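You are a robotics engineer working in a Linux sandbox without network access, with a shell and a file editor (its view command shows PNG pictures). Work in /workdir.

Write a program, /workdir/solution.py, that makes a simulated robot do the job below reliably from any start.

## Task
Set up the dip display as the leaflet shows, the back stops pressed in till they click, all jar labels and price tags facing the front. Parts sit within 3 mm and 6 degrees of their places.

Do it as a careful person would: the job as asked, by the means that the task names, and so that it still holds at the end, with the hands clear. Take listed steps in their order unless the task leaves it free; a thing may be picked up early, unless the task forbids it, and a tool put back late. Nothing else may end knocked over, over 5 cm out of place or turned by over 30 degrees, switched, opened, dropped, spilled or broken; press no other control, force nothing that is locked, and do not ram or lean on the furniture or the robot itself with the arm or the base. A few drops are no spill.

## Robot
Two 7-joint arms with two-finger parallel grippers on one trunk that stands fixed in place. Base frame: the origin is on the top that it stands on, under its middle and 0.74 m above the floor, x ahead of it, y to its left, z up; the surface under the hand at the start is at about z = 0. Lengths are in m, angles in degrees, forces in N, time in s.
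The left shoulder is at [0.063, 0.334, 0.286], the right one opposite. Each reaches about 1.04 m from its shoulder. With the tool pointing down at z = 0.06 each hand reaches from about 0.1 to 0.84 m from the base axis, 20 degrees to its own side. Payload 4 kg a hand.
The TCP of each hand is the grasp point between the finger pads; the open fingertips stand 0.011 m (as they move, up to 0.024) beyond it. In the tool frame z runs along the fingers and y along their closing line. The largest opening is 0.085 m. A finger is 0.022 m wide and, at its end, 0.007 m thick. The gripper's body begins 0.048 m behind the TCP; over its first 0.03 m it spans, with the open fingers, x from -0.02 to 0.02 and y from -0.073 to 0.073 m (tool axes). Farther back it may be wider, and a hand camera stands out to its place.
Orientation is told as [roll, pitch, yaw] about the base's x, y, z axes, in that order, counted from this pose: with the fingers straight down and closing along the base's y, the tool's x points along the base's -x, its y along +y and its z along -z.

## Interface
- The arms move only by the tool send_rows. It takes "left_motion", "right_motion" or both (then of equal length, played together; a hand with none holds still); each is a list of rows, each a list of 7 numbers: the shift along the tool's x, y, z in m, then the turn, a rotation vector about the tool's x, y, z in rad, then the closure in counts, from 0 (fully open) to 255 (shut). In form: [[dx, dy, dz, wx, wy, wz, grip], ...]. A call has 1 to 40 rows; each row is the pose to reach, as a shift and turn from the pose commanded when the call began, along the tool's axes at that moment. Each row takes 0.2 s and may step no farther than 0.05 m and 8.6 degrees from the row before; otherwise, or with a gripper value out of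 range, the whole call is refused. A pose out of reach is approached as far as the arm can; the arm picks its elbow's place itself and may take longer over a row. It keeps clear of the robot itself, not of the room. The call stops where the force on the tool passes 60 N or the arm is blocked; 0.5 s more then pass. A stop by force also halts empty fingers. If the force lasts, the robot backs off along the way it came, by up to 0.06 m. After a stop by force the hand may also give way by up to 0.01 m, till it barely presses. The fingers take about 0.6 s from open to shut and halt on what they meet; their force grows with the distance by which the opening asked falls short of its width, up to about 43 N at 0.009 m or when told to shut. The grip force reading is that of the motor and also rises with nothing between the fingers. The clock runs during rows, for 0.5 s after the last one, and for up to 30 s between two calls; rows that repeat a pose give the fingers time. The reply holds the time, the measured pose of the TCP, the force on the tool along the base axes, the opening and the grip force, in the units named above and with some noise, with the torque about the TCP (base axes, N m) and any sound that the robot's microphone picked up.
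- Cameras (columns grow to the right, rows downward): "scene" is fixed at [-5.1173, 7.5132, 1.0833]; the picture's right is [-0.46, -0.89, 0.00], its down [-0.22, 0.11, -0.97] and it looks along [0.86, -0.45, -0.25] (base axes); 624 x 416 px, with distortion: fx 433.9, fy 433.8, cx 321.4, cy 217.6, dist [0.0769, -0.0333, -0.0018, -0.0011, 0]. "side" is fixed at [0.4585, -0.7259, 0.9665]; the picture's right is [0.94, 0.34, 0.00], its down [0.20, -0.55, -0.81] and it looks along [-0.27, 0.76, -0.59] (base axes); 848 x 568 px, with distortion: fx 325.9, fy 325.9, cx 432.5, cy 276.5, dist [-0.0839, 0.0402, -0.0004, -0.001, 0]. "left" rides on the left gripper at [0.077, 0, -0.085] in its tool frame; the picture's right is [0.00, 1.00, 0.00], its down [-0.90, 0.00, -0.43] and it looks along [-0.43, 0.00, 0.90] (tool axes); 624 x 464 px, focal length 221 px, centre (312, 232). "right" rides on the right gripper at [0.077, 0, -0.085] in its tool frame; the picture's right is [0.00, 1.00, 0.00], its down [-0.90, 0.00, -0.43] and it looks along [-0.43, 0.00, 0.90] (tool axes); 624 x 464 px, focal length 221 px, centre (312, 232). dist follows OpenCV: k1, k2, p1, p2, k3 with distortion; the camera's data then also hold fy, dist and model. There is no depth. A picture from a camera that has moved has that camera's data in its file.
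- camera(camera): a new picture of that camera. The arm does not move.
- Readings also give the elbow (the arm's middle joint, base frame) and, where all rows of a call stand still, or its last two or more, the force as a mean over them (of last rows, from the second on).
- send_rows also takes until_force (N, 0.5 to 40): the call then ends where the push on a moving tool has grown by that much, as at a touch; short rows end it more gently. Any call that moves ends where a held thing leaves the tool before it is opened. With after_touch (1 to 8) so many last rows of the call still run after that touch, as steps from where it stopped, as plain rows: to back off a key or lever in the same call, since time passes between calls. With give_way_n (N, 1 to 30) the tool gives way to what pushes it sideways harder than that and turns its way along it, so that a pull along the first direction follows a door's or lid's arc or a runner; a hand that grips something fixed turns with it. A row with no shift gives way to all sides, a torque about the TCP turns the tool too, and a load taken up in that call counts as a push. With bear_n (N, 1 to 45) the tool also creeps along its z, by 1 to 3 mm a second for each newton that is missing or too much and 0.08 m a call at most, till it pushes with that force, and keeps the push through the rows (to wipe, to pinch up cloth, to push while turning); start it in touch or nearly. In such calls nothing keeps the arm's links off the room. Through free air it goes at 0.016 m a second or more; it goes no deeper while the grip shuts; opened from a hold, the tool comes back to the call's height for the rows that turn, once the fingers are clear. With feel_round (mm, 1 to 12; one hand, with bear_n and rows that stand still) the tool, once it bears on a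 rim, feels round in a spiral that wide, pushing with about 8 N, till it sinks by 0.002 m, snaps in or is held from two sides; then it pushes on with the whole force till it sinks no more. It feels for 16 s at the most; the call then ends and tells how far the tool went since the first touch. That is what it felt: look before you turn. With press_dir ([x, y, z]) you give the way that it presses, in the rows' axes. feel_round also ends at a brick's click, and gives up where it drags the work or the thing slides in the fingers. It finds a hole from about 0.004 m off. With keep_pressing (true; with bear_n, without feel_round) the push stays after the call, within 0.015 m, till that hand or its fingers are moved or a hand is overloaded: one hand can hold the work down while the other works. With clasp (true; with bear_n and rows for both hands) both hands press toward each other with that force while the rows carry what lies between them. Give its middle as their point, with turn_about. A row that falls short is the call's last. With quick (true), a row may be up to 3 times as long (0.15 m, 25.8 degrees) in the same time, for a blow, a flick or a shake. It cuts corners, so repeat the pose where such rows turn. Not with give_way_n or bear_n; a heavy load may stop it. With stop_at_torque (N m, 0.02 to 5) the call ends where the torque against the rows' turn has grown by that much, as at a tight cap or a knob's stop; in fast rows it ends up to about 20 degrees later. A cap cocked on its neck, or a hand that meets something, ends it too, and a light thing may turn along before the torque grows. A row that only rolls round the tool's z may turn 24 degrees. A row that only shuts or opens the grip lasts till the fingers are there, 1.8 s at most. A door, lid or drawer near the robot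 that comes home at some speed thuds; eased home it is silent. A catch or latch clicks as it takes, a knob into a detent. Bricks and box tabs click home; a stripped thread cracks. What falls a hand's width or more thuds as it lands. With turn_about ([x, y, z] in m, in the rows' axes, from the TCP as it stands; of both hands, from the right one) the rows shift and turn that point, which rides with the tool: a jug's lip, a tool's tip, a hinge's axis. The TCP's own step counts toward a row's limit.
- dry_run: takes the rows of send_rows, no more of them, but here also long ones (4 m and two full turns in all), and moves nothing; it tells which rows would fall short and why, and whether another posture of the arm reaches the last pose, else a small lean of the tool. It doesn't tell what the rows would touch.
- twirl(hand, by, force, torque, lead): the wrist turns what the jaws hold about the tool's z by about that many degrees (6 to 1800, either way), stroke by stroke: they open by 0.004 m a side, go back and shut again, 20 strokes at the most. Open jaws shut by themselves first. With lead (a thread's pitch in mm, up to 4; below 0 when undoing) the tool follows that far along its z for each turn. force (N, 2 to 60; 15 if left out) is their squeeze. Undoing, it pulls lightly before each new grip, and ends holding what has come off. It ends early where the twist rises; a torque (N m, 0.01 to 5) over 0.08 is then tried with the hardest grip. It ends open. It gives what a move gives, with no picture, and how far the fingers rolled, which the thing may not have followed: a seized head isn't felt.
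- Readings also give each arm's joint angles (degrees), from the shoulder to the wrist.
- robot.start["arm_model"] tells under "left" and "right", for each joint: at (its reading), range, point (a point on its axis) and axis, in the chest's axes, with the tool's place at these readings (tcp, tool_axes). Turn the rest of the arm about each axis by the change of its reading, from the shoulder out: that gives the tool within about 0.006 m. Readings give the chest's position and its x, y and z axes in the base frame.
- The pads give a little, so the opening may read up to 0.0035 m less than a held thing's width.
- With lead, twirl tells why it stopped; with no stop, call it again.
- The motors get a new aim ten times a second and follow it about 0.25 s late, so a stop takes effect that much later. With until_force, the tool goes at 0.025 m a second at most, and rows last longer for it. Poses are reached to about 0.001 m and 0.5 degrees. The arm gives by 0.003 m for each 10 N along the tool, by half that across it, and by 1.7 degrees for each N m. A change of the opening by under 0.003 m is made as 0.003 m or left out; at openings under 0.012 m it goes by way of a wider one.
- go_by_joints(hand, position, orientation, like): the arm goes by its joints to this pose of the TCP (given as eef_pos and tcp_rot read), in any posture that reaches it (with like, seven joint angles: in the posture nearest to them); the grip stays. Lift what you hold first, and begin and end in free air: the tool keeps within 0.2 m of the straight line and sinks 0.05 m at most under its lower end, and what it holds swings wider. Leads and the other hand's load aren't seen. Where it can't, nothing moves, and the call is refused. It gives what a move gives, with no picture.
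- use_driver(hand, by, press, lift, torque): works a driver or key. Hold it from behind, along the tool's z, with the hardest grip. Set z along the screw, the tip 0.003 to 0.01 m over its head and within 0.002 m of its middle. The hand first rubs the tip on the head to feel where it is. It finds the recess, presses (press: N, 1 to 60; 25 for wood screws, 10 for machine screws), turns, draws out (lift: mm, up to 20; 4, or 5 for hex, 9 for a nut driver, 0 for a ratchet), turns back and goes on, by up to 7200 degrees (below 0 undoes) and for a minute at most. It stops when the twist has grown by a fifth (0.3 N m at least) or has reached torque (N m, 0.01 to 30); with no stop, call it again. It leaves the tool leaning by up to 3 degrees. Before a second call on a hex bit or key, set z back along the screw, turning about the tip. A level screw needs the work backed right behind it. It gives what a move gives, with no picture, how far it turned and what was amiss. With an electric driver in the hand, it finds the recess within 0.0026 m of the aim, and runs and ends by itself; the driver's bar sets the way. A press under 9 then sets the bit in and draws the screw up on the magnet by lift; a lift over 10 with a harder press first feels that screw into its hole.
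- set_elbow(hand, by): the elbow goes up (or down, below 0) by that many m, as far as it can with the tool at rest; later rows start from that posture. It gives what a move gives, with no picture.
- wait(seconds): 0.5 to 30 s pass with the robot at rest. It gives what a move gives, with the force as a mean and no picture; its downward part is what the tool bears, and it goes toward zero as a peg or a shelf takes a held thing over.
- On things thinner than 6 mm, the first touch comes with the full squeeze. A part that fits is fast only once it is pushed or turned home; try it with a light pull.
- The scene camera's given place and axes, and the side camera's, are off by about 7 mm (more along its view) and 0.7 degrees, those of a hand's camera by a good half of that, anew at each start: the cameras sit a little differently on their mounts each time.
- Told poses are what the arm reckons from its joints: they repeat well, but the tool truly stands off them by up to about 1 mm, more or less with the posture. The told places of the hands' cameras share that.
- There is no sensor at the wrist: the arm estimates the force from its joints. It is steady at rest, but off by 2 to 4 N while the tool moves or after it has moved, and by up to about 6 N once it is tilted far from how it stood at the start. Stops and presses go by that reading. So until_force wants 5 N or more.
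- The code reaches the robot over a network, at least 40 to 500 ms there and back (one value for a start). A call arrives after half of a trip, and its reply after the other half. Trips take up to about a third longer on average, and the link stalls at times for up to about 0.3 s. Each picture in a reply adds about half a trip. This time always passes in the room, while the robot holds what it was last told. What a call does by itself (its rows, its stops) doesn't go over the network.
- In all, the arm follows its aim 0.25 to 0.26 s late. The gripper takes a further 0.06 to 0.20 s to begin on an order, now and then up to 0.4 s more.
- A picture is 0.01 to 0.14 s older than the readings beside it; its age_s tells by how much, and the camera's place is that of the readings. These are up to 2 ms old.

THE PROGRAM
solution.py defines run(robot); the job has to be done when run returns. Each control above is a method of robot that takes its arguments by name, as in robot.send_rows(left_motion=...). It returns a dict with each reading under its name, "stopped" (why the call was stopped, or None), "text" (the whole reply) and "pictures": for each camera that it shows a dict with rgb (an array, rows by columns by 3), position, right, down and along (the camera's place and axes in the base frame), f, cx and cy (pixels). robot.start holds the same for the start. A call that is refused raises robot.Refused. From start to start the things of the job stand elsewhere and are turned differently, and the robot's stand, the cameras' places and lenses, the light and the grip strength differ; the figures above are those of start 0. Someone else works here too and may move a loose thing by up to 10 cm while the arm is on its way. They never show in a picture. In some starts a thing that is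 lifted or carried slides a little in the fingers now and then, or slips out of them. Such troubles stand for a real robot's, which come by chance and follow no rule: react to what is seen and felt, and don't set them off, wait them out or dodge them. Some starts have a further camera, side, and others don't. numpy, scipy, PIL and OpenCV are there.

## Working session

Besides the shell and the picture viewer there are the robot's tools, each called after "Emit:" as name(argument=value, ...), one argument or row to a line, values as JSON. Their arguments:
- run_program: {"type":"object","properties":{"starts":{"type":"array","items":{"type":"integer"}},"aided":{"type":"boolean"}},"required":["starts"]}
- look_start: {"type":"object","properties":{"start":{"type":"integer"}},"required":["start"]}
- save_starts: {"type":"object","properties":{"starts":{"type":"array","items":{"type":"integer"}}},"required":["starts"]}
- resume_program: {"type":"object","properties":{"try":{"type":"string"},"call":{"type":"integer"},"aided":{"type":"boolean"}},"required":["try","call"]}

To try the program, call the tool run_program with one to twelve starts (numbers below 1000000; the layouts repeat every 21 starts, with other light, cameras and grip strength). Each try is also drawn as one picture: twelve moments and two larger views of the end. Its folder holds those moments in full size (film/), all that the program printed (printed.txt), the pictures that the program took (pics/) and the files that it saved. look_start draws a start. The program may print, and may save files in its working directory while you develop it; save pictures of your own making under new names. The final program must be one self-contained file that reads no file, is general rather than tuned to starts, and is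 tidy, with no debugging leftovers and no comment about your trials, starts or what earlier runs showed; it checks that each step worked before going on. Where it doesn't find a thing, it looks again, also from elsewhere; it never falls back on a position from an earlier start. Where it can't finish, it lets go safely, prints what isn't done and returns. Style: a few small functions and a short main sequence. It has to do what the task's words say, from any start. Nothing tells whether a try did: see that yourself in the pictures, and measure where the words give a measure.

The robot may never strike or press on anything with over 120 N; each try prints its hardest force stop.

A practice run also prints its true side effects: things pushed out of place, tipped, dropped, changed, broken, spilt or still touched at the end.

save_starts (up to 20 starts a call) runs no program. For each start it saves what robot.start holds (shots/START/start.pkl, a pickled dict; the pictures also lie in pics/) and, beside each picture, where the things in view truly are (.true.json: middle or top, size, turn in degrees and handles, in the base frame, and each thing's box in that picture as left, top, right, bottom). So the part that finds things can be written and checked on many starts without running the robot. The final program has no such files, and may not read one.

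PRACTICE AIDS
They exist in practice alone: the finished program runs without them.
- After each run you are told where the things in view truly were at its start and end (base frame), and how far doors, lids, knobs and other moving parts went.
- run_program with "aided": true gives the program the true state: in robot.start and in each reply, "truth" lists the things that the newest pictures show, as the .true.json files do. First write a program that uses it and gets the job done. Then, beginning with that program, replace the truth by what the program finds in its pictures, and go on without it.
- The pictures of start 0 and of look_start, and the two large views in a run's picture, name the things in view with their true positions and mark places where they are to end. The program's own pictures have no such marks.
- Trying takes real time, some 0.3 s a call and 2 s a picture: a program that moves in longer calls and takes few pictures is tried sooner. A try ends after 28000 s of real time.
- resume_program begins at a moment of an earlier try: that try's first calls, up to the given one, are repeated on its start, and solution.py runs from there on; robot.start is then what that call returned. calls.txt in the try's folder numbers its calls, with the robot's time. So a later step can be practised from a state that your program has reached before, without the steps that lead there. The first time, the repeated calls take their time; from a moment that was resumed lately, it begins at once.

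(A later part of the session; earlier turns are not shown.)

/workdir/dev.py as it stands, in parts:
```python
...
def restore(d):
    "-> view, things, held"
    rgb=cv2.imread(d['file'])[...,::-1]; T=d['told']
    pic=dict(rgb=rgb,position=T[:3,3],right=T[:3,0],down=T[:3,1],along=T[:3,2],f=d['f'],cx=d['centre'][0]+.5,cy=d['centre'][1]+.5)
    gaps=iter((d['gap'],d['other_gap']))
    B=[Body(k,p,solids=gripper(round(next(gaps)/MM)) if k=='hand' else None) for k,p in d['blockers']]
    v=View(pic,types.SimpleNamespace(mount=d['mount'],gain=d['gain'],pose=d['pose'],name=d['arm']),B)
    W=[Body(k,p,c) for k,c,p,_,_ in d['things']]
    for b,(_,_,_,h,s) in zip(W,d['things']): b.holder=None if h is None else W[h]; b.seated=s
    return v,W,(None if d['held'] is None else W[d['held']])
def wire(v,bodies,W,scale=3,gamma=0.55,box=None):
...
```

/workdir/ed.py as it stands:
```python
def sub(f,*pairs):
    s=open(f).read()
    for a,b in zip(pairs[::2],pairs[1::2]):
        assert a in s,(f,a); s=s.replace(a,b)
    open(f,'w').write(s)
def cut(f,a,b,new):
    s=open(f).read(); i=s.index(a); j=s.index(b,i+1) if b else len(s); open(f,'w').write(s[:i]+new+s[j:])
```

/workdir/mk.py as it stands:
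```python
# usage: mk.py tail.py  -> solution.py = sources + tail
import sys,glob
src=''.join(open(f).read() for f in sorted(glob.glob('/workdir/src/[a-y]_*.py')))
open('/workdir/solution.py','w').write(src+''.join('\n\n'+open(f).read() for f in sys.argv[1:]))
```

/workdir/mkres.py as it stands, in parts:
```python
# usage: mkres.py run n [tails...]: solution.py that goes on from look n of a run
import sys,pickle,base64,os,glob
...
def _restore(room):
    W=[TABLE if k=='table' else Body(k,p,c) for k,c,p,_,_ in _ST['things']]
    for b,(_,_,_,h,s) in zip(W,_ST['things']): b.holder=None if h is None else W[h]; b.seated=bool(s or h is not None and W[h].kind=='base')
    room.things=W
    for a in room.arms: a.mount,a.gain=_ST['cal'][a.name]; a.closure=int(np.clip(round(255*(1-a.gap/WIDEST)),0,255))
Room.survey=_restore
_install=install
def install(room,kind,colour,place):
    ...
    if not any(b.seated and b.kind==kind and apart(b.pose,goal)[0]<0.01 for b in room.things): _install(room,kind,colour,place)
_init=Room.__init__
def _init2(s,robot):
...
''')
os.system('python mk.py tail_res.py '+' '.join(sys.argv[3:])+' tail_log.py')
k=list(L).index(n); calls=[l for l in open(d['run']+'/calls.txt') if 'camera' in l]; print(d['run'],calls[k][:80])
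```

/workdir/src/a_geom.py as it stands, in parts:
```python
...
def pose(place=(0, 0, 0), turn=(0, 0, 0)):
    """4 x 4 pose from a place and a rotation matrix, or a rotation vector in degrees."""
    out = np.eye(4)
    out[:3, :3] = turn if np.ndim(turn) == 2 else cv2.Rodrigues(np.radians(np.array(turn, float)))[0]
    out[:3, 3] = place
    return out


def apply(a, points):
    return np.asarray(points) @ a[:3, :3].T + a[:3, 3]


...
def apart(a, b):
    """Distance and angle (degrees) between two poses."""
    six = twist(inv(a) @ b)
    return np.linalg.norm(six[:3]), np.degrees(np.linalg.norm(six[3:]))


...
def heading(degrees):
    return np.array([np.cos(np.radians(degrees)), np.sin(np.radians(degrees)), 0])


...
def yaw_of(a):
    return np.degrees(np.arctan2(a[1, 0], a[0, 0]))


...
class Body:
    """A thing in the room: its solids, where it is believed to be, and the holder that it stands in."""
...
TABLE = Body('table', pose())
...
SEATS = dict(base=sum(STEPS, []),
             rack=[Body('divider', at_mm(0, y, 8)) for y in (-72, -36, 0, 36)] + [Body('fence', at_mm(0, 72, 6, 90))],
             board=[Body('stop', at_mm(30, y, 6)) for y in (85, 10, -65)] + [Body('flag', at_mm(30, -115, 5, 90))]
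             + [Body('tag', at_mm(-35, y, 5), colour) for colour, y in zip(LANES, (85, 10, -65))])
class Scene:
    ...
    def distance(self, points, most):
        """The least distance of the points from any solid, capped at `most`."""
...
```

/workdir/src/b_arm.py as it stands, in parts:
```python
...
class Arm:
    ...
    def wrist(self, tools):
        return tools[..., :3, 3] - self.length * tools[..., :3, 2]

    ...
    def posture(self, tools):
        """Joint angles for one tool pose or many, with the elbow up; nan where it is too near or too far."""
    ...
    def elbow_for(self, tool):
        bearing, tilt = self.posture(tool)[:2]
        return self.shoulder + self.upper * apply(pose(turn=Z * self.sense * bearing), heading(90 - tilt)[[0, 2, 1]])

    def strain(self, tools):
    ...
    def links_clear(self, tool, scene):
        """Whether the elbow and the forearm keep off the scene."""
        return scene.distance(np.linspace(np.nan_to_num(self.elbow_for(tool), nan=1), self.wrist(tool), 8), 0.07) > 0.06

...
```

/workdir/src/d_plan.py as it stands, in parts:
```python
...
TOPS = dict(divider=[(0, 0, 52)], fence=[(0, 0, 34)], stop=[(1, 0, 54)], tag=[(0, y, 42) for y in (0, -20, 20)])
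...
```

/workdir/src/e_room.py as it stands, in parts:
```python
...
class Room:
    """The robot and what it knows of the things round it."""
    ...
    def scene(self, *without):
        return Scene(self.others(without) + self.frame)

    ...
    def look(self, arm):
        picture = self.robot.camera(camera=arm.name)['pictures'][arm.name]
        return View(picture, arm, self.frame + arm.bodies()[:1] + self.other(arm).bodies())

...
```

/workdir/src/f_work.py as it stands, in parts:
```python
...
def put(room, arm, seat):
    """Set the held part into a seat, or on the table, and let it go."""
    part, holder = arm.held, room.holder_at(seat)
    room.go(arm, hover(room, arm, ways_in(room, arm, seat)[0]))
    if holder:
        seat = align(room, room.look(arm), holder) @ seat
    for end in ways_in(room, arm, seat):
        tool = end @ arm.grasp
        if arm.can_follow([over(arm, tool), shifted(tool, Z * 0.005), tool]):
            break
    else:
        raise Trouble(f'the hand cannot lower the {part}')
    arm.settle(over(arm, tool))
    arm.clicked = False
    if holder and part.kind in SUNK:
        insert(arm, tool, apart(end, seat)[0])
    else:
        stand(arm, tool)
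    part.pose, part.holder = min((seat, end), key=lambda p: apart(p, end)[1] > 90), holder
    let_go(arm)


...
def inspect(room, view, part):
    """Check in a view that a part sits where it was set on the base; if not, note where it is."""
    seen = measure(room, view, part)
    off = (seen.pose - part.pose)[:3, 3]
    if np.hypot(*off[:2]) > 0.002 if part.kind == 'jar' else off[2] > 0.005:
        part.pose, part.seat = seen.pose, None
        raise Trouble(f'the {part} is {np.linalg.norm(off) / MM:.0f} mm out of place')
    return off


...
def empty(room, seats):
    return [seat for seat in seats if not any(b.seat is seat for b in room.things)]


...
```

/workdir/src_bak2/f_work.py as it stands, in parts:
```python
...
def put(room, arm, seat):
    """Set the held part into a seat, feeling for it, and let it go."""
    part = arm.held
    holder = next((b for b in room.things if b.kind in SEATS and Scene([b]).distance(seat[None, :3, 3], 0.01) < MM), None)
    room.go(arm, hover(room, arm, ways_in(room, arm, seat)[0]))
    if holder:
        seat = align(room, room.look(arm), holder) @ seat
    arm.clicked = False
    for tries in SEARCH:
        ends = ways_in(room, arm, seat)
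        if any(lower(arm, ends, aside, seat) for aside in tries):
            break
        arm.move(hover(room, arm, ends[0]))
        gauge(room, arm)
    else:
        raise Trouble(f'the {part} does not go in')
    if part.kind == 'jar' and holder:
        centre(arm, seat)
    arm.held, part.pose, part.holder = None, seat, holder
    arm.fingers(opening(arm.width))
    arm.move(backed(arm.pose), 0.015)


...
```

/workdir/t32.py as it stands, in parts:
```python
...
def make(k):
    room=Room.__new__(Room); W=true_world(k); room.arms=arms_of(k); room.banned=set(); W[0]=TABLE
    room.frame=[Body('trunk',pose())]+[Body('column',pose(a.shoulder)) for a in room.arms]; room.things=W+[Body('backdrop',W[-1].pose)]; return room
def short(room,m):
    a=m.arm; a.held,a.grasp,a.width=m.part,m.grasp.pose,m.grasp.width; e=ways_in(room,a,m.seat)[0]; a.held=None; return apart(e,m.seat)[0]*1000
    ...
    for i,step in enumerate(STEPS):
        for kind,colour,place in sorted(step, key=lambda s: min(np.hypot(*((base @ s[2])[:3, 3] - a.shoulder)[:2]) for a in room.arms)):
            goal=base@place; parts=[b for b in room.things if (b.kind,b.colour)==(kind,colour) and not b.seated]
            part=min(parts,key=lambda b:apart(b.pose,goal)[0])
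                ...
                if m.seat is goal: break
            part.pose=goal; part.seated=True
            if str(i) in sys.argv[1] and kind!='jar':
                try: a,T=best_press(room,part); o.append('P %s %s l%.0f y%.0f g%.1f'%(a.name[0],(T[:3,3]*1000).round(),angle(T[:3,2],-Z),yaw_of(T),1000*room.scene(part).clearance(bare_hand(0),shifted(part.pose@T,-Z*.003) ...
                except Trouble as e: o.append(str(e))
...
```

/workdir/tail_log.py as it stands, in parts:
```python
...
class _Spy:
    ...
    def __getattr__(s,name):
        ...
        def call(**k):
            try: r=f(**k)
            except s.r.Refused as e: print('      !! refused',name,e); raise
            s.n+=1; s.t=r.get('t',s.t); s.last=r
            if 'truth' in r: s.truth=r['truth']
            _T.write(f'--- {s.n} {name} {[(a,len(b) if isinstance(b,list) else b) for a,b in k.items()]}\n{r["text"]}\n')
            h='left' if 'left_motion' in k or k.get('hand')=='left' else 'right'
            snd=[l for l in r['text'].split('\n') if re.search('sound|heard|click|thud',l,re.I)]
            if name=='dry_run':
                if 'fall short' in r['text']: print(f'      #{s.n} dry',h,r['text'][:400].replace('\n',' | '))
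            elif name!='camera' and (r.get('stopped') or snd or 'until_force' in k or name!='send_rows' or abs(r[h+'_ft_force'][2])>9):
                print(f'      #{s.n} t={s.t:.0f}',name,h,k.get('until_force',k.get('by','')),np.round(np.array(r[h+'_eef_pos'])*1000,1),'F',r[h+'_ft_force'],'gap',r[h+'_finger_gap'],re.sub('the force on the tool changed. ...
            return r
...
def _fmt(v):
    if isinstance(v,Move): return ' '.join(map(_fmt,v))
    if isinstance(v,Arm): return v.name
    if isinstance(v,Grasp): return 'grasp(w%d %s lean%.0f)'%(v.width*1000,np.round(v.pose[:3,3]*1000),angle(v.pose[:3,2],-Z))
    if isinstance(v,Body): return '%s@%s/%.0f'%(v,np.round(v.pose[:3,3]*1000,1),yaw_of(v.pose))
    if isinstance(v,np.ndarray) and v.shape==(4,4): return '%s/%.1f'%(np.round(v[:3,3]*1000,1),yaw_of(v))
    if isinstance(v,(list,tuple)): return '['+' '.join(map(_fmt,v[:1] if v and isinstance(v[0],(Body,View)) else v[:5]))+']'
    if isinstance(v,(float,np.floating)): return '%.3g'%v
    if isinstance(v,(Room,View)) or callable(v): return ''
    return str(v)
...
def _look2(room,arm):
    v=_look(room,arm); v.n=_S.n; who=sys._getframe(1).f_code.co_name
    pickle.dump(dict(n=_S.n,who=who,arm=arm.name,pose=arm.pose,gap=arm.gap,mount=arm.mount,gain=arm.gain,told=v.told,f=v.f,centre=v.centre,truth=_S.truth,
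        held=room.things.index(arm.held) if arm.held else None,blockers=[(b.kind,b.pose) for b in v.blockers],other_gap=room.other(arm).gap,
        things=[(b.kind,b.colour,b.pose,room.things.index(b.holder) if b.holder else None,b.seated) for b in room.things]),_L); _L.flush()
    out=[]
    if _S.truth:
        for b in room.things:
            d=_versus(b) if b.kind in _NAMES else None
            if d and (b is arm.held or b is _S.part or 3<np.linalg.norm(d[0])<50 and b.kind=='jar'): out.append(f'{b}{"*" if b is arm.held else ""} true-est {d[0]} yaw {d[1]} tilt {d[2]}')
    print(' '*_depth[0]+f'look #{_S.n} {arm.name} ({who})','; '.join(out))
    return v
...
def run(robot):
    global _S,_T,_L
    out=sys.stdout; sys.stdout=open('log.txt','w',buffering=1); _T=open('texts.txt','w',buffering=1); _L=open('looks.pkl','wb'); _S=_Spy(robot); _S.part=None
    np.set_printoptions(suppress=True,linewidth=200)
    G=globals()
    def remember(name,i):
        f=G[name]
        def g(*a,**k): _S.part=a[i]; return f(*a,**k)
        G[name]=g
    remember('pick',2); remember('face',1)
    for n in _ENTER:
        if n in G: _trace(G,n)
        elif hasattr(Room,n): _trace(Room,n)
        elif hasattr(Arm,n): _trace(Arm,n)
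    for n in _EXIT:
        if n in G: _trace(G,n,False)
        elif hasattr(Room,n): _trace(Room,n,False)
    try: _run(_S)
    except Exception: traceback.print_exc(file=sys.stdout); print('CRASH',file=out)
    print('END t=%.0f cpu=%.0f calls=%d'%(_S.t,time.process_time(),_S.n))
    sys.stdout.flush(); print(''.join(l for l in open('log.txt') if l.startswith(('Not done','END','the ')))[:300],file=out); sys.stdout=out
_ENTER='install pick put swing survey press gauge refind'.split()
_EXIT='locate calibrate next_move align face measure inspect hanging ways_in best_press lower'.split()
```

```bash
cd /workdir && cat > e2.py <<'EOF'
from ed import sub, cut
sub('src/f_work.py',"min((seat, end), key=lambda p: apart(p, end)[1] > 90), holder","seat, holder")
sub('tail_log.py',"b.seated) for b in room.things]","SEATS['base'].index(b.seat) if b.seat else None) for b in room.things]",
"_ENTER='install pick put swing survey press gauge refind'.split()","_ENTER='fill pick put swing survey press refind set_aside check'.split()",
"_EXIT='locate calibrate next_move align face measure inspect hanging ways_in best_press lower'.split()","_EXIT='discover resting calibrate next_move align face inspect check_label insert'.split()",
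"('Not done','END','the ')))[:300]","('Stopped','END','Mishap'))).replace('Mishap: ','')[:420]",
"    if isinstance(v,np.ndarray) and v.shape==(4,4)","    if isinstance(v,np.ndarray) and v.shape==(3,): return str(np.round(v*1000,1))\n    if isinstance(v,np.ndarray) and v.shape==(4,4)",
"'%s@%s/%.0f'%(v,np.round(v.pose[:3,3]*1000,1),yaw_of(v.pose))","'%s@%s/%.0f%s'%(v,np.round(v.pose[:3,3]*1000,1),yaw_of(v.pose),'' if v.pose[2,2]>0.999 else ' up%s'%v.pose[2,:3].round(2))",
"r.get('stopped') or '')[:150]","r.get('stopped') or '').replace('; the commanded pose is now the measured one','')[:150]",
"print(f'      #{s.n} dry',h,r['text'][:400].replace('\\n',' | '))","print(f'      #{s.n} dry',r['text'][:130].replace('\\n',' | '))",
" or 'until_force' in k or"," or 'until_force' in k or 'feel_round' in k or","k.get('until_force',k.get('by',''))","k.get('until_force',k.get('by','feel' if 'feel_round' in k else ''))")
sub('dev.py',"b.seated=s\n","b.seat=None if s is None or isinstance(s,bool) else SEATS['base'][s]\n","W=[Body(k,p,c) for k,c,p,_,_ in d['things']]","W=[TABLE if k=='table' else Body(k,p,c) for k,c,p,_,_ in d['things']]")
sub('mkres.py',"b.seated=bool(s or h is not None and W[h].kind=='base')","b.seat=None if s is None else SEATS['base'][s]","    room.things=W\n","    room.things=W; room.searching=False\n")
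cut('mkres.py',"_install=install","_init=Room.__init__",'''_complete=complete
def complete(room,steps):
    if empty(room,sum(steps,[])): _complete(room,steps)
''')
sub('t32.py',"for kind,colour,place in sorted(step, key=lambda s: min(np.hypot(*((base @ s[2])[:3, 3]","for seat in sorted(step, key=lambda s: min(np.hypot(*((base @ s.pose)[:3, 3]",
"            goal=base@place;","            kind,colour,place=seat.kind,seat.colour,seat.pose; goal=base@place;","not b.seated]","not b.seat]","part.seated=True","part.seat=seat","and kind!='jar':\n","and kind in TOPS:\n")
EOF
python e2.py; mv src/e_rsearch.py src/e_s_find.py; export OMP_NUM_THREADS=1; (python t32.py 0123456 1 3 > o1.txt 2>&1 &) ; python t32.py 56 5 7 12; sleep 20; cat o1.txt
```

```text
5 (12s) tagR 6.6 r w56 l24 s4 | P r [  7. -27.  67.] l24 y3 g3.9 | tagY 3.9 r w56 l9 s6 | P r [ 0. -5. 67.] l12 y0 g5.9 | tagG 5.9 r w56 l11 s6 | P r [ 0.  0. 66.] l0 y0 g14.0 | fla 0.2 l w4 l0 s0
7 (51s) tagG 12.1 l w9 l26 s0 ->[400. 120.   0.] | tagG 1.5 l w56 l1 s0 | P l [ 0.  0. 66.] l0 y0 g14.0 | tagY 4.4 l w9 l11 s2 | P l [ 0.  0. 66.] l0 y0 g14.0 | tagR 4.1 l w56 l4 s6 | P l [ 0.  0. 66.] l0 y0 g14.0 | fla 0.1 r w4 l0 s0
12 (25s) tagG 9.1 r w9 l1 s0 ->[440. 160.   0.] | tagG 1.7 l w56 l1 s0 | P l [ 0. 20. 66.] l0 y0 g14.0 | tagY 6.3 r w56 l19 s6 | P l [ 0.  0. 66.] l0 y0 g14.0 | tagR 6.7 r w56 l19 s6 | P l [ 0.  0. 66.] l0 y0 g14.0 | fla 0.0 r w4 l0 s0
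1 (94s) div 1.9 r w4 l20 s0 | P l [ 0.  5. 76.] l12 y-0 g20.0 | div 0.4 l w4 l0 s0 | P l [ 0.  5. 76.] l12 y-0 g20.0 | div 0.2 l w4 l0 s0 | P l [ 0.  0. 76.] l0 y0 g20.0 | div 0.6 l w4 l0 s0 | P l [ 0.  0. 76.] l0 y0 g20.0 | sto 2.6 r w12 l10 s0 | P r [ 6.  0. 78.] l12 y0 g19.0 | sto 5.1 r w12 l30 s0 | P l [ 1.  5. 79.] l12 y-0 g16.0 | sto 7.3 r w3 l10 s0 | P l [ 1.  0. 78.] l0 y0 g19.0 | fen 3.7 l w4 l10 s0 | P l [ 0.  0. 58.] l0 y45 g10.6 | jarG 2.1 r w46 l20 s0 | jarY 1.3 r w46 l10 s0 | jarR 0.6 r w46 l10 s0 | jarG 7.2 r w46 l10 s0 ->[360. 240.   0.] | jarG 0.7 l w46 l10 s0 | jarY 2.3 r w46 l20 s0 | jarR 3.1 r w46 l20 s0 | tagG 13.8 r w9 l1 s0 ->[360. 240.   0.] | tagG 6.3 l w56 l24 s4 | P l [ 7. 27. 67.] l24 y-3 g3.8 | tagY 11.2 r w9 l14 s0 ->[360. 240.   0.] | tagY 3.4 l w56 l9 s6 | P l [ 4.  4. 67.] l12 y-1 g10.2 | tagR 12.4 r w9 l19 s0 ->[360. 240.   0.] | tagR 3.1 l w56 l4 s6 | P l [ 0.  0. 66.] l0 y0 g14.0 | fla 0.2 r w4 l0 s0
```

```bash
cd /workdir && cat > tail_flag.py <<'EOF'
_check=check
def check(room):
    _check(room)
    if any(b.kind=='flag' and b.seat for b in room.things):
        arm=next(a for a in room.arms if not a.idle)
        for _ in range(4):
            _S.wait(seconds=20); room.look(arm); print('flag',[(t['centre'],t['tilt']) for t in _S.truth if 'flag' in t['name']])
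EOF
python mk.py tail_flag.py tail_log.py; cat > lg.sh <<'EOF'
#!/bin/bash
# lg.sh run from-regex [lines]: compact log
awk "/$2/{f=1} f" runs/$1*/log.txt | grep -v "^ *= align\|= inspect\|set_elbow" | sed 's/  */ /g; s/send_rows //; s/stopped in row [0-9]* ([a-z]* hand): //' | cut -c1-${4:-190} | head -${3:-40}
EOF
chmod +x lg.sh; rm -rf runs/018*/pics
```

```text
(no output)
```

Emit:
run_program(
  starts=[22,26],
  aided=true,
)

```text
start 22: the program ran to its end; ended at 152 s after 98 calls; force stops 0; side effects: none; picture: runs/022_start22/film.png
truly, at the start (base frame, m): red price tag middle [0.068, -0.484, 0.026], turned -83.0 degrees; red bean curd jar middle [0.285, -0.545, 0.037], turned -130.0 degrees; red bean curd jar middle [0.437, -0.655, 0.037], turned -21.0 degrees; yellow price tag middle [0.078, -0.559, 0.026], turned -83.0 degrees; yellow sesame dip jar middle [0.268, -0.642, 0.037], turned -74.0 degrees; yellow sesame dip jar middle [0.389, -0.426, 0.037], turned -88.0 degrees; green price tag middle [0.088, -0.633, 0.026], turned -83.0 degrees; green chive dip jar middle [0.258, -0.45, 0.037], turned -31.0 degrees; green chive dip jar middle [0.44, -0.558, 0.037], turned -126.0 degrees; offer flag middle [0.159, -0.675, 0.083], turned 7.0 degrees; back stop middle [0.133, -0.476, 0.037], turned -83.0 degrees; back stop middle [0.143, -0.55, 0.037], turned -83.0 degrees; back stop middle [0.152, -0.624, 0.037], turned -83.0 degrees; leaflet middle [0.555, -0.2, 0.133], turned -85.0 degrees; shelf fittings carton middle [0.605, 0.19, 0.065], turned -88.0 degrees; tag holder middle [0.114, -0.564, 0.009], turned -83.0 degrees
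truly, at the end (base frame, m): lane divider middle [0.192, 0.061, 0.034], turned -63.0 degrees; lane divider middle [0.208, 0.029, 0.034], turned -63.0 degrees; lane divider middle [0.225, -0.003, 0.034], turned -63.0 degrees; lane divider middle [0.241, -0.036, 0.034], turned -63.0 degrees; front fence middle [0.175, 0.093, 0.023], turned 27.0 degrees; red price tag middle [0.068, -0.484, 0.026], turned -83.0 degrees; red bean curd jar middle [0.285, -0.545, 0.037], turned -130.0 degrees; red bean curd jar middle [0.437, -0.655, 0.037], turned -21.0 degrees; yellow price tag middle [0.078, -0.559, 0.026], turned -83.0 degrees; yellow sesame dip jar middle [0.268, -0.642, 0.037], turned -74.0 degrees; yellow sesame dip jar middle [0.389, -0.426, 0.037], turned -88.0 degrees; green price tag middle [0.088, -0.633, 0.026], turned -83.0 degrees; green chive dip jar middle [0.258, -0.45, 0.037], turned -31.0 degrees; green chive dip jar middle [0.44, -0.558, 0.037], turned -126.0 degrees; offer flag middle [0.159, -0.675, 0.083], turned 7.0 degrees; back stop middle [0.133, -0.476, 0.037], turned -83.0 degrees
CRASH
the left hand finds no way
END t=152 cpu=22 calls=98

start 26: the program ran to its end; ended at 689 s after 531 calls; force stops 0; side effects: none; picture: runs/022_start26/film.png
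truly, at the start (base frame, m): lane divider middle [0.241, 0.549, 0.034], turned -80.0 degrees; lane divider middle [0.248, 0.514, 0.034], turned -80.0 degrees; lane divider middle [0.254, 0.478, 0.034], turned -80.0 degrees; lane divider middle [0.26, 0.443, 0.034], turned -80.0 degrees; front fence middle [0.235, 0.585, 0.023], turned 10.0 degrees; red bean curd jar middle [0.285, -0.045, 0.037], turned -130.0 degrees; red bean curd jar middle [0.388, -0.138, 0.037], turned -55.0 degrees; yellow sesame dip jar middle [0.293, -0.142, 0.037], turned -62.0 degrees; yellow sesame dip jar middle [0.387, 0.115, 0.037], turned -131.0 degrees; green chive dip jar middle [0.288, 0.048, 0.037], turned -16.0 degrees; green chive dip jar middle [0.417, -0.029, 0.037], turned -99.0 degrees; offer flag middle [0.156, -0.163, 0.083], turned -10.0 degrees; back stop middle [0.19, 0.035, 0.037], turned -100.0 degrees; back stop middle [0.178, -0.039, 0.037], turned -100.0 degrees; back stop middle [0.165, -0.112, 0.037], turned -100.0 degrees; fence holder middle [0.248, 0.514, 0.01], turned -80.0 degrees
truly, at the end (base frame, m): lane divider middle [0.24, 0.284, 0.034], turned -90.0 degrees; lane divider middle [0.24, 0.352, 0.034], turned -90.0 degrees; lane divider middle [0.24, 0.216, 0.034], turned -90.0 degrees; lane divider middle [0.24, 0.148, 0.034], turned -90.0 degrees; front fence middle [0.153, 0.25, 0.023], turned -90.0 degrees; red bean curd jar middle [0.242, 0.317, 0.057], turned -89.0 degrees; red bean curd jar middle [0.388, -0.138, 0.037], turned -55.0 degrees; yellow price tag middle [0.114, -0.027, 0.026], turned -100.0 degrees; yellow sesame dip jar middle [0.293, -0.142, 0.037], turned -62.0 degrees; yellow sesame dip jar middle [0.242, 0.249, 0.057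], turned -88.0 degrees; green price tag middle [0.101, -0.101, 0.026], turned -100.0 degrees; green chive dip jar middle [0.242, 0.182, 0.057], turned -88.0 degrees; green chive dip jar middle [0.417, -0.029, 0.037], turned -99.0 degrees; offer flag middle [0.156, -0.163, 0.083], turned -10.0 degrees; back stop middle [0.287, 0.318, 0.039], turned -90.0 degrees; back stop middle [0.287, 0.25, 0.039], turned -90.0 degrees
CRASH
the fence is 6 mm out of place
END t=689 cpu=48 calls=531
```

```bash
cd /workdir && tail -22 runs/022_start22/log.txt | cut -c1-200; echo; grep -B14 -A3 "6 mm out" runs/022_start26/log.txt | cut -c1-170 | head -30; tail -7 runs/022_start26/log.txt | cut -c1-200
```

```text
           ~~~~~~~~~~^^^^^^^^^^^
  File "solution.py", line 1588, in g
    try: r=f(*a,**k)
           ~^^^^^^^^
  File "solution.py", line 557, in swing
    raise Trouble(f'the {self.name} hand finds no way')
<run_path>.Trouble: the left hand finds no way

During handling of the above exception, another exception occurred:

Traceback (most recent call last):
  File "solution.py", line 1633, in run
    try: _run(_S)
         ~~~~^^^^
  File "solution.py", line 1531, in run
    complete(room, STEPS[:count])
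    ~~~~~~~~^^^^^^^^^^^^^^^^^^^^^
  File "solution.py", line 1521, in complete
    for part in lost + [why.part] * isinstance(why, Lost):
                        ^^^^^^^^
AttributeError: 'Trouble' object has no attribute 'part'
END t=152 cpu=22 calls=98

 look #518 left (fill) green jar true-est [-0.4 -0.5 -0.4] yaw 2.0 tilt 0
 = align green jar@[242.4 182.4  20.4]/-0 -> [ 0.3  0.1 -0.2]/0.0 (0.2s)
 = inspect green jar@[242.6 182.6  20.3]/0 -> [ 0.4  0.  -0. ] (0.0s)
   look #523 left (peek) green jar true-est [-0.6 -0.6 -0.3] yaw 2.0 tilt 0
   look #527 left (peek) green jar true-est [-0.6 -0.6 -0.3] yaw 1.0 tilt 0
  = face green jar@[242.6 182.6  20.3]/0 2 -> False (2.0s)
 = check_label green jar@[242.6 182.6  20.3]/0 -> 1 (2.0s)
> check #527 t=685 
 look #531 left (peek) green jar true-est [-0.6 -0.6 -0.3] yaw 2.0 tilt 0
 = align base@[241.  250.6   0.3]/0 -> [-1.  -0.1  1. ]/-0.1 (0.2s)
 = inspect divider@[240.3 148.2   8.7]/-0 -> [ 0.  -0.1  1.3] (0.0s)
 = inspect divider@[240.4 216.2   8.8]/-0 -> [-0.4  0.5  1.4] (0.1s)
 = inspect divider@[240.5 352.2   9. ]/-0 -> [-0.1  0.4  1.2] (0.0s)
 = inspect divider@[240.5 284.2   8.9]/-0 -> [-0.6  0.3  1.7] (0.1s)
 !! inspect: Trouble the fence is 6 mm out of place
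!! check: Trouble the fence is 6 mm out of place
Mishap: the fence is 6 mm out of place
Traceback (most recent call last):
  File "solution.py", line 1513, in complete
    return check(room)
  File "solution.py", line 1588, in g
    try: r=f(*a,**k)
           ~^^^^^^^^
  File "solution.py", line 1543, in check
    _check(room)
    ~~~~~~^^^^^^
  File "solution.py", line 1495, in check
    inspect(room, view, part)
    ~~~~~~~^^^^^^^^^^^^^^^^^^
  File "solution.py", line 1588, in g
    complete(room, STEPS[:count])
    ~~~~~~~~^^^^^^^^^^^^^^^^^^^^^
  File "solution.py", line 1521, in complete
    for part in lost + [why.part] * isinstance(why, Lost):
                        ^^^^^^^^
AttributeError: 'Trouble' object has no attribute 'part'
END t=689 cpu=48 calls=531
```

```bash
cd /workdir && grep -B12 -m1 "finds no way" runs/022_start22/log.txt | cut -c1-200; grep -h "= inspect" runs/022_start26/log.txt | sed 's/@.*->//' | tr -s ' ' | tr '\n' ';' | cut -c1-1200; echo; grep -h "feel" runs/022_start26/log.txt | cut -c1-200
```

```text
> fill #73 t=102 divider@[   0. -102.    8.]/0
 = next_move divider@[241.2 -36.2   8. ]/28 [ 239.7 -352.7    8. ]/-0.0 -> 2.23 divider@[241.2 -36.2   8. ]/28 left grasp(w4 [-30.   0.  49.] lean0) [ 239.7 -352.7    8. ]/-0.0 (0.2s)
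 = next_move divider@[224.6  -4.3   8. ]/28 [ 239.7 -352.7    8. ]/-0.0 -> 2.23 divider@[224.6  -4.3   8. ]/28 left grasp(w4 [-30.   0.  49.] lean0) [ 239.7 -352.7    8. ]/-0.0 (0.1s)
 = next_move divider@[207.9  27.6   8. ]/28 [ 239.7 -352.7    8. ]/-0.0 -> 2.3 divider@[207.9  27.6   8. ]/28 left grasp(w4 [-30.   0.  49.] lean0) [ 239.7 -352.7    8. ]/-0.0 (0.1s)
 = next_move divider@[191.3  59.6   8. ]/28 [ 239.7 -352.7    8. ]/-0.0 -> 2.72 divider@[191.3  59.6   8. ]/28 left grasp(w4 [-30.   0.  49.] lean0) [ 239.7 -352.7    8. ]/-0.0 (0.1s)
 > pick #73 t=102 left divider@[241.2 -36.2   8. ]/28 grasp(w4 [-30.   0.  49.] lean0)
  look #78 left (pick) divider true-est [0.8 1.2 0. ] yaw -0.5 tilt 0
  = align divider@[241.2 -36.2   8. ]/28 -> [0.8 0.4 0. ]/-0.0 (0.1s)
      #80 t=128 send_rows left 10 [215.6 -49.8  57.2] F [-0.7, 0.7, 1.2] gap 0.0158  
 > put #85 t=134 left [ 239.7 -352.7    8. ]/-0.0
      #86 t=135 set_elbow left 0.017939346988087967 [215.9 -49.3  82.1] F [0.0, -0.4, -1.6] gap 0.004  
  > swing #86 t=135 left [ 209.8 -352.7  106.6]/-0.0 None
  !! swing: Trouble the left hand finds no way
 = inspect divider [ 0.6 -0.6 1. ] (0.1s); = inspect divider [-0.1 0.9 1.2] (0.1s); = inspect divider [0.2 0.7 1.7] (0.0s); = inspect divider [-0.4 -0.7 0.9] (0.1s); = inspect divider [ 0.3 -0.7 1. ] (0.1s); = inspect divider [-0.1 0.7 0.9] (0.1s); = inspect divider [0. 0.6 1.7] (0.0s); = inspect divider [-0.4 -0.7 0.7] (0.1s); = inspect stop [-0. -0.2 1.3] (0.1s); = inspect stop [ 1.4 -0.1 -0.6] (0.1s); = inspect stop [-0.4 0.2 2.6] (0.1s); = inspect divider [-0.1 0.5 0.6] (0.0s); = inspect divider [-0.4 0.4 1. ] (0.0s); = inspect divider [-0.2 -0.2 1.5] (0.0s); = inspect divider [-0.7 -0.2 1. ] (0.0s); = inspect fence [-0. 0.5 3. ] (0.0s); = inspect stop [ 0.8 0.1 -1.9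] (0.0s); = inspect stop [-0. -0.9 -1.5] (0.1s); = inspect stop [ 0.3 -0.2 -0.8] (0.0s); = inspect red jar [ 0. -0.6 -0. ] (0.0s); = inspect yellow jar [ 0.1 -0.2 0. ] (0.0s); = inspect green jar [ 0.4 0. -0. ] (0.0s); = inspect divider [ 0. -0.1 1.3] (0.0s); = inspect divider [-0.4 0.5 1.4] (0.1s); = inspect divider [-0.1 0.4 1.2] (0.0s); = inspect divider [-0.6 0.3 1.7] (0.1s);
```

```bash
cd /workdir && cat > e2.py <<'EOF'
from ed import sub, cut
sub('src/b_arm.py',"        return scene.distance(np.linspace(np.nan_to_num(self.elbow_for(tool), nan=1), self.wrist(tool), 8), 0.07) > 0.06",
"        elbow = self.elbow_for(tool)\n        return np.isnan(elbow).any() or scene.distance(np.linspace(elbow, self.wrist(tool), 8), 0.07) > 0.06",
"        bearing, tilt = self.posture(tool)[:2]\n        return self.shoulder + self.upper * apply(pose(turn=Z * self.sense * bearing), heading(90 - tilt)[[0, 2, 1]])",
"        bearing, tilt = self.posture(tool)[:2]\n        cos, sin, _ = heading(tilt)\n        return self.shoulder + self.upper * (sin * heading(self.sense * bearing) + cos * Z)")
sub('src/f_work.py',"            for part in lost + [why.part] * isinstance(why, Lost):","            for part in lost + ([why.part] if isinstance(why, Lost) else []):",
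'''    off = (seen.pose - part.pose)[:3, 3]
    if np.hypot(*off[:2]) > 0.002 if part.kind == 'jar' else off[2] > 0.005:''','''    off = (seen.pose - part.pose)[:3, 3]
    if part.kind == 'jar' and np.linalg.norm(off) > 0.002:''')
EOF
python e2.py; python mk.py tail_flag.py tail_log.py
```

```text
(no output)
```

Emit:
run_program(
  starts=[22,26],
  aided=true,
)

```text
start 22: the program ran to its end; ended at 1577 s after 1001 calls; force stops 0; side effects: none; picture: runs/023_start22/film.png
truly, at the start (base frame, m): red price tag middle [0.068, -0.484, 0.026], turned -83.0 degrees; red bean curd jar middle [0.285, -0.545, 0.037], turned -130.0 degrees; red bean curd jar middle [0.437, -0.655, 0.037], turned -21.0 degrees; yellow price tag middle [0.078, -0.559, 0.026], turned -83.0 degrees; yellow sesame dip jar middle [0.268, -0.642, 0.037], turned -74.0 degrees; yellow sesame dip jar middle [0.389, -0.426, 0.037], turned -88.0 degrees; green price tag middle [0.088, -0.633, 0.026], turned -83.0 degrees; green chive dip jar middle [0.258, -0.45, 0.037], turned -31.0 degrees; green chive dip jar middle [0.44, -0.558, 0.037], turned -126.0 degrees; offer flag middle [0.159, -0.675, 0.083], turned 7.0 degrees; back stop middle [0.133, -0.476, 0.037], turned -83.0 degrees; back stop middle [0.143, -0.55, 0.037], turned -83.0 degrees; back stop middle [0.152, -0.624, 0.037], turned -83.0 degrees; leaflet middle [0.555, -0.2, 0.133], turned -85.0 degrees; shelf fittings carton middle [0.605, 0.19, 0.065], turned -88.0 degrees; tag holder middle [0.114, -0.564, 0.009], turned -83.0 degrees
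truly, at the end (base frame, m): lane divider middle [0.24, -0.148, 0.034], turned -90.0 degrees; lane divider middle [0.24, -0.216, 0.034], turned -90.0 degrees; lane divider middle [0.24, -0.284, 0.034], turned -90.0 degrees; lane divider middle [0.24, -0.352, 0.034], turned -90.0 degrees; front fence middle [0.153, -0.25, 0.023], turned -90.0 degrees; red price tag middle [0.126, -0.182, 0.026], turned -90.0 degrees; red bean curd jar middle [0.242, -0.182, 0.057], turned -88.0 degrees; red bean curd jar middle [0.185, -0.183, 0.057], turned -89.0 degrees; yellow price tag middle [0.126, -0.25, 0.026], turned -90.0 degrees; yellow sesame dip jar middle [0.184, -0.251, 0.057], turned -88.0 degrees; yellow sesame dip jar middle [0.242, -0.25, 0.057], turned -91.0 degrees; green price tag middle [0.126, -0.318, 0.026], turned -90.0 degrees; green chive dip jar middle [0.241, -0.319, 0.057], turned -91.0 degrees; green chive dip jar middle [0.185, -0.319, 0.057], turned -88.0 degrees; back stop middle [0.287, -0.25, 0.039], turned -90.0 degrees; back stop middle [0.287, -0.318, 0.039], turned -90.0 degrees
END t=1577 cpu=168 calls=1001

start 26: the program ran to its end; ended at 1162 s after 806 calls; force stops 0; side effects: none; picture: runs/023_start26/film.png
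truly, at the start (base frame, m): lane divider middle [0.241, 0.549, 0.034], turned -80.0 degrees; lane divider middle [0.248, 0.514, 0.034], turned -80.0 degrees; lane divider middle [0.254, 0.478, 0.034], turned -80.0 degrees; lane divider middle [0.26, 0.443, 0.034], turned -80.0 degrees; front fence middle [0.235, 0.585, 0.023], turned 10.0 degrees; red bean curd jar middle [0.285, -0.045, 0.037], turned -130.0 degrees; red bean curd jar middle [0.388, -0.138, 0.037], turned -55.0 degrees; yellow sesame dip jar middle [0.293, -0.142, 0.037], turned -62.0 degrees; yellow sesame dip jar middle [0.387, 0.115, 0.037], turned -131.0 degrees; green chive dip jar middle [0.288, 0.048, 0.037], turned -16.0 degrees; green chive dip jar middle [0.417, -0.029, 0.037], turned -99.0 degrees; offer flag middle [0.156, -0.163, 0.083], turned -10.0 degrees; back stop middle [0.19, 0.035, 0.037], turned -100.0 degrees; back stop middle [0.178, -0.039, 0.037], turned -100.0 degrees; back stop middle [0.165, -0.112, 0.037], turned -100.0 degrees; fence holder middle [0.248, 0.514, 0.01], turned -80.0 degrees
truly, at the end (base frame, m): lane divider middle [0.24, 0.284, 0.034], turned -90.0 degrees; lane divider middle [0.24, 0.352, 0.034], turned -90.0 degrees; lane divider middle [0.24, 0.216, 0.034], turned -90.0 degrees; lane divider middle [0.24, 0.148, 0.034], turned -90.0 degrees; front fence middle [0.153, 0.25, 0.023], turned -90.0 degrees; red price tag middle [0.126, 0.318, 0.026], turned -90.0 degrees; red bean curd jar middle [0.242, 0.318, 0.057], turned -91.0 degrees; red bean curd jar middle [0.186, 0.317, 0.057], turned -90.0 degrees; yellow price tag middle [0.126, 0.25, 0.026], turned -90.0 degrees; yellow sesame dip jar middle [0.185, 0.251, 0.057], turned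 -90.0 degrees; yellow sesame dip jar middle [0.243, 0.251, 0.057], turned -91.0 degrees; green price tag middle [0.126, 0.182, 0.026], turned -90.0 degrees; green chive dip jar middle [0.243, 0.182, 0.057], turned -91.0 degrees; green chive dip jar middle [0.185, 0.183, 0.057], turned -89.0 degrees; offer flag middle [0.322, 0.25, 0.084], turned -90.0 degrees; back stop middle [0.287, 0.318, 0.039], turned -90.0 degrees
the right hand finds no way: it found no way there; nothing moved
END t=1162 cpu=141 calls=805
```

```bash
cd /workdir && for r in 22 26; do grep -h "^flag\|check_label" runs/023_start$r/log.txt | sed 's/.*check_label.*->/L/' | cut -c1-70 | tr '\n' ' '; echo; grep -h "feel\|= resting" runs/023_start$r/log.txt | tr -s ' ' | cut -c1-180; done; grep -B12 -A8 -m1 "refused" runs/023_start26/log.txt | tr -s ' ' | cut -c1-220; grep -h "look" runs/023_start22/log.txt | tail -6 | cut -c1-150
```

```text
L 0 (0.9s) L 0 (1.8s) L 2 (1.0s) L 1 (0.8s) L 2 (0.9s) L 1 (1.1s) flag [([0.32, -0.25, 0.084], 0)] flag [([0.32, -0.25, 0.084], 0)] flag [([0.32, -0.25, 0.084], 0)] flag [([0.32, -0.25, 0.084], 0)] 
 #137 t=206 send_rows left feel [ 238.7 -283.2 54.3] F [0.8, -1.0, 0.3] gap 0.004 stopped in row 3 (left hand): it sank and bears again, or is held from two sides 
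 #336 t=440 send_rows right feel [ 272.7 -164.4 86.9] F [0.1, 1.2, -0.2] gap 0.004 stopped in row 3 (right hand): it sank and bears again, or is held from two sides 
 = resting [] green jar@[360. 240. 0.]/0 [[0.22 0.1 ] [0.5 0.38]] -> [0.691 green jar@[359.9 240.5 -0. ]/-1] (1.8s)
 = resting [] green tag@[360. 240. 0.]/60 [[0.22 0.1 ] [0.5 0.38]] -> [0.698 green tag@[335.1 254.4 27.6]/60 up[ 0.02 1. -0.02]] (2.3s)
 = resting [] green tag@[360. 240. 0.]/60 [[0.29320815 0.18380515] [0.41320815 0.30380515]] -> [0.874 green tag@[358.2 240.7 -0. ]/60] (1.7s)
 = resting [] yellow tag@[360. 240. 0.]/-60 [[0.22 0.1 ] [0.5 0.38]] -> [0.582 yellow tag@[360.8 241.7 40.6]/-60 up[-0.02 -0.08 -1. ]] (3.4s)
 = resting [] yellow tag@[360. 240. 0.]/-60 [[0.30197423 0.18291732] [0.42197423 0.30291732]] -> [0.664 yellow tag@[361.8 239.8 -0. ]/-60] (2.7s)
 = resting [] red tag@[360. 240. 0.]/-60 [[0.22 0.1 ] [0.5 0.38]] -> [0.707 red tag@[361.3 240.9 -0. ]/120] (2.4s)
 = resting [] red tag@[360. 240. 0.]/-60 [[0.30132253 0.18088242] [0.42132253 0.30088242]] -> [0.782 red tag@[361.4 240.4 0. ]/-60] (1.9s)
L 1 (1.7s) L 1 (1.0s) L 0 (0.9s) L 1 (0.8s) L 0 (0.9s) L 2 (1.0s) flag [([0.322, 0.25, 0.084], 1)] flag [([0.322, 0.25, 0.084], 1)] flag [([0.322, 0.25, 0.084], 1)] flag [([0.322, 0.25, 0.084], 1)] 
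 #357 t=458 send_rows left feel [152.4 173.7 52. ] F [0.2, 0.1, 1.6] gap 0.004 stopped in row 3 (left hand): it sank and bears again, or is held from two sides 
 #631 t=821 send_rows right feel [135.3 317.2 59. ] F [1.1, 0.1, 1.3] gap 0.0564 stopped in row 3 (right hand): it sank and bears again, or is held from two sides 
 #782 t=1059 send_rows left feel [318.1 248.3 151.4] F [-1.5, 0.3, 2.2] gap 0.0047 stopped in row 3 (left hand): it sank and bears again, or is held from two sides 
 look #624 right (put) red tag* true-est [0.2 0.7 1.3] yaw 0.7 tilt 0
 = align base@[239.3 250. -1.5]/0 -> [-1.7 1. -1.3]/-0.3 (0.2s)
 #629 t=817 send_rows right 12 [135.1 317.5 67. ] F [2.5, -5.3, 7.2] gap 0.0564 
 #631 t=821 send_rows right feel [135.3 317.2 59. ] F [1.1, 0.1, 1.3] gap 0.0564 stopped in row 3 (right hand): it sank and bears again, or is held from two sides 
 = insert right [134.4 317.6 62.4]/-5.2 0.004 -> None (0.0s)
 > press #633 t=823 red tag@[125. 318.4 3.6]/-0
 #634 dry right hand would fall short: row 6 (row 6: the arm would meet the robot's body; short by 0.04 m and 0.0 degrees; no clear posture 
 #635 dry right hand would fall short: row 6 (row 6: the arm would meet the robot's body; short by 0.004 m and 0.0 degrees; no clear posture
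 #636 dry right hand would fall short: row 9, 10, 11 (row 9: the arm would meet the robot's body; short by 0.027 m and 2.0 degrees; no clear
 #637 dry right hand would fall short: row 11 (row 11: the arm would meet the robot's body; short by 0.038 m and 0.0 degrees; no clear postu
 #638 dry right hand would fall short: row 12 (row 12: the arm would meet the robot's body; short by 0.004 m and 0.0 degrees; no clear postu
 > swing #638 t=823 right [132.2 291.3 100.3]/2.4 0
 !! refused go_by_joints it found no way there; nothing moved
 !! swing: Trouble the right hand finds no way: it found no way there; nothing moved
 !! press: Trouble the right hand finds no way: it found no way there; nothing moved
!! fill: Trouble the right hand finds no way: it found no way there; nothing moved
Mishap: the right hand finds no way: it found no way there; nothing moved
> fill #640 t=829 red tag@[-114. 68. 5.]/0
 = next_move red tag@[125. 318.4 3.6]/-0 [125. 318.4 3.6]/-0.2 -> 16.6 red tag@[125. 318.4 3.6]/-0 right grasp(w56 [ 9. -1. 55.] lean24) [125. 318.4 3.6]/-0.2 (67.6s)
 > pick #640 t=829 right red tag@[125. 318.4 3.6]/-0 grasp(w56 [ 9. -1. 55.] lean24)
 look #645 right (pick) red jar true-est [ 2.3 -1.1 1.6] yaw 0.2 tilt 0; yellow jar true-est [2.6 1.2 1.9] yaw -0.8 tilt 0; green jar true-est [2.9 0.2 1.9] yaw -0.8 tilt 0
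  look #972 right (put) flag* true-est [-0.2  1.6 -0.3] yaw 0.4 tilt 0
 look #988 right (peek) flag true-est [-0.1  0.8  1.9] yaw 0.1 tilt 0
 look #990 right (check) flag true-est [-0.1  0.5  1. ] yaw 0.0 tilt 0
 look #992 right (check) flag true-est [-0.1  0.5  1. ] yaw 0.0 tilt 0
 look #994 right (check) flag true-est [-0.1  0.5  1. ] yaw 0.0 tilt 0
 look #996 right (check) flag true-est [-0.1  0.5  1. ] yaw 0.0 tilt 0
```

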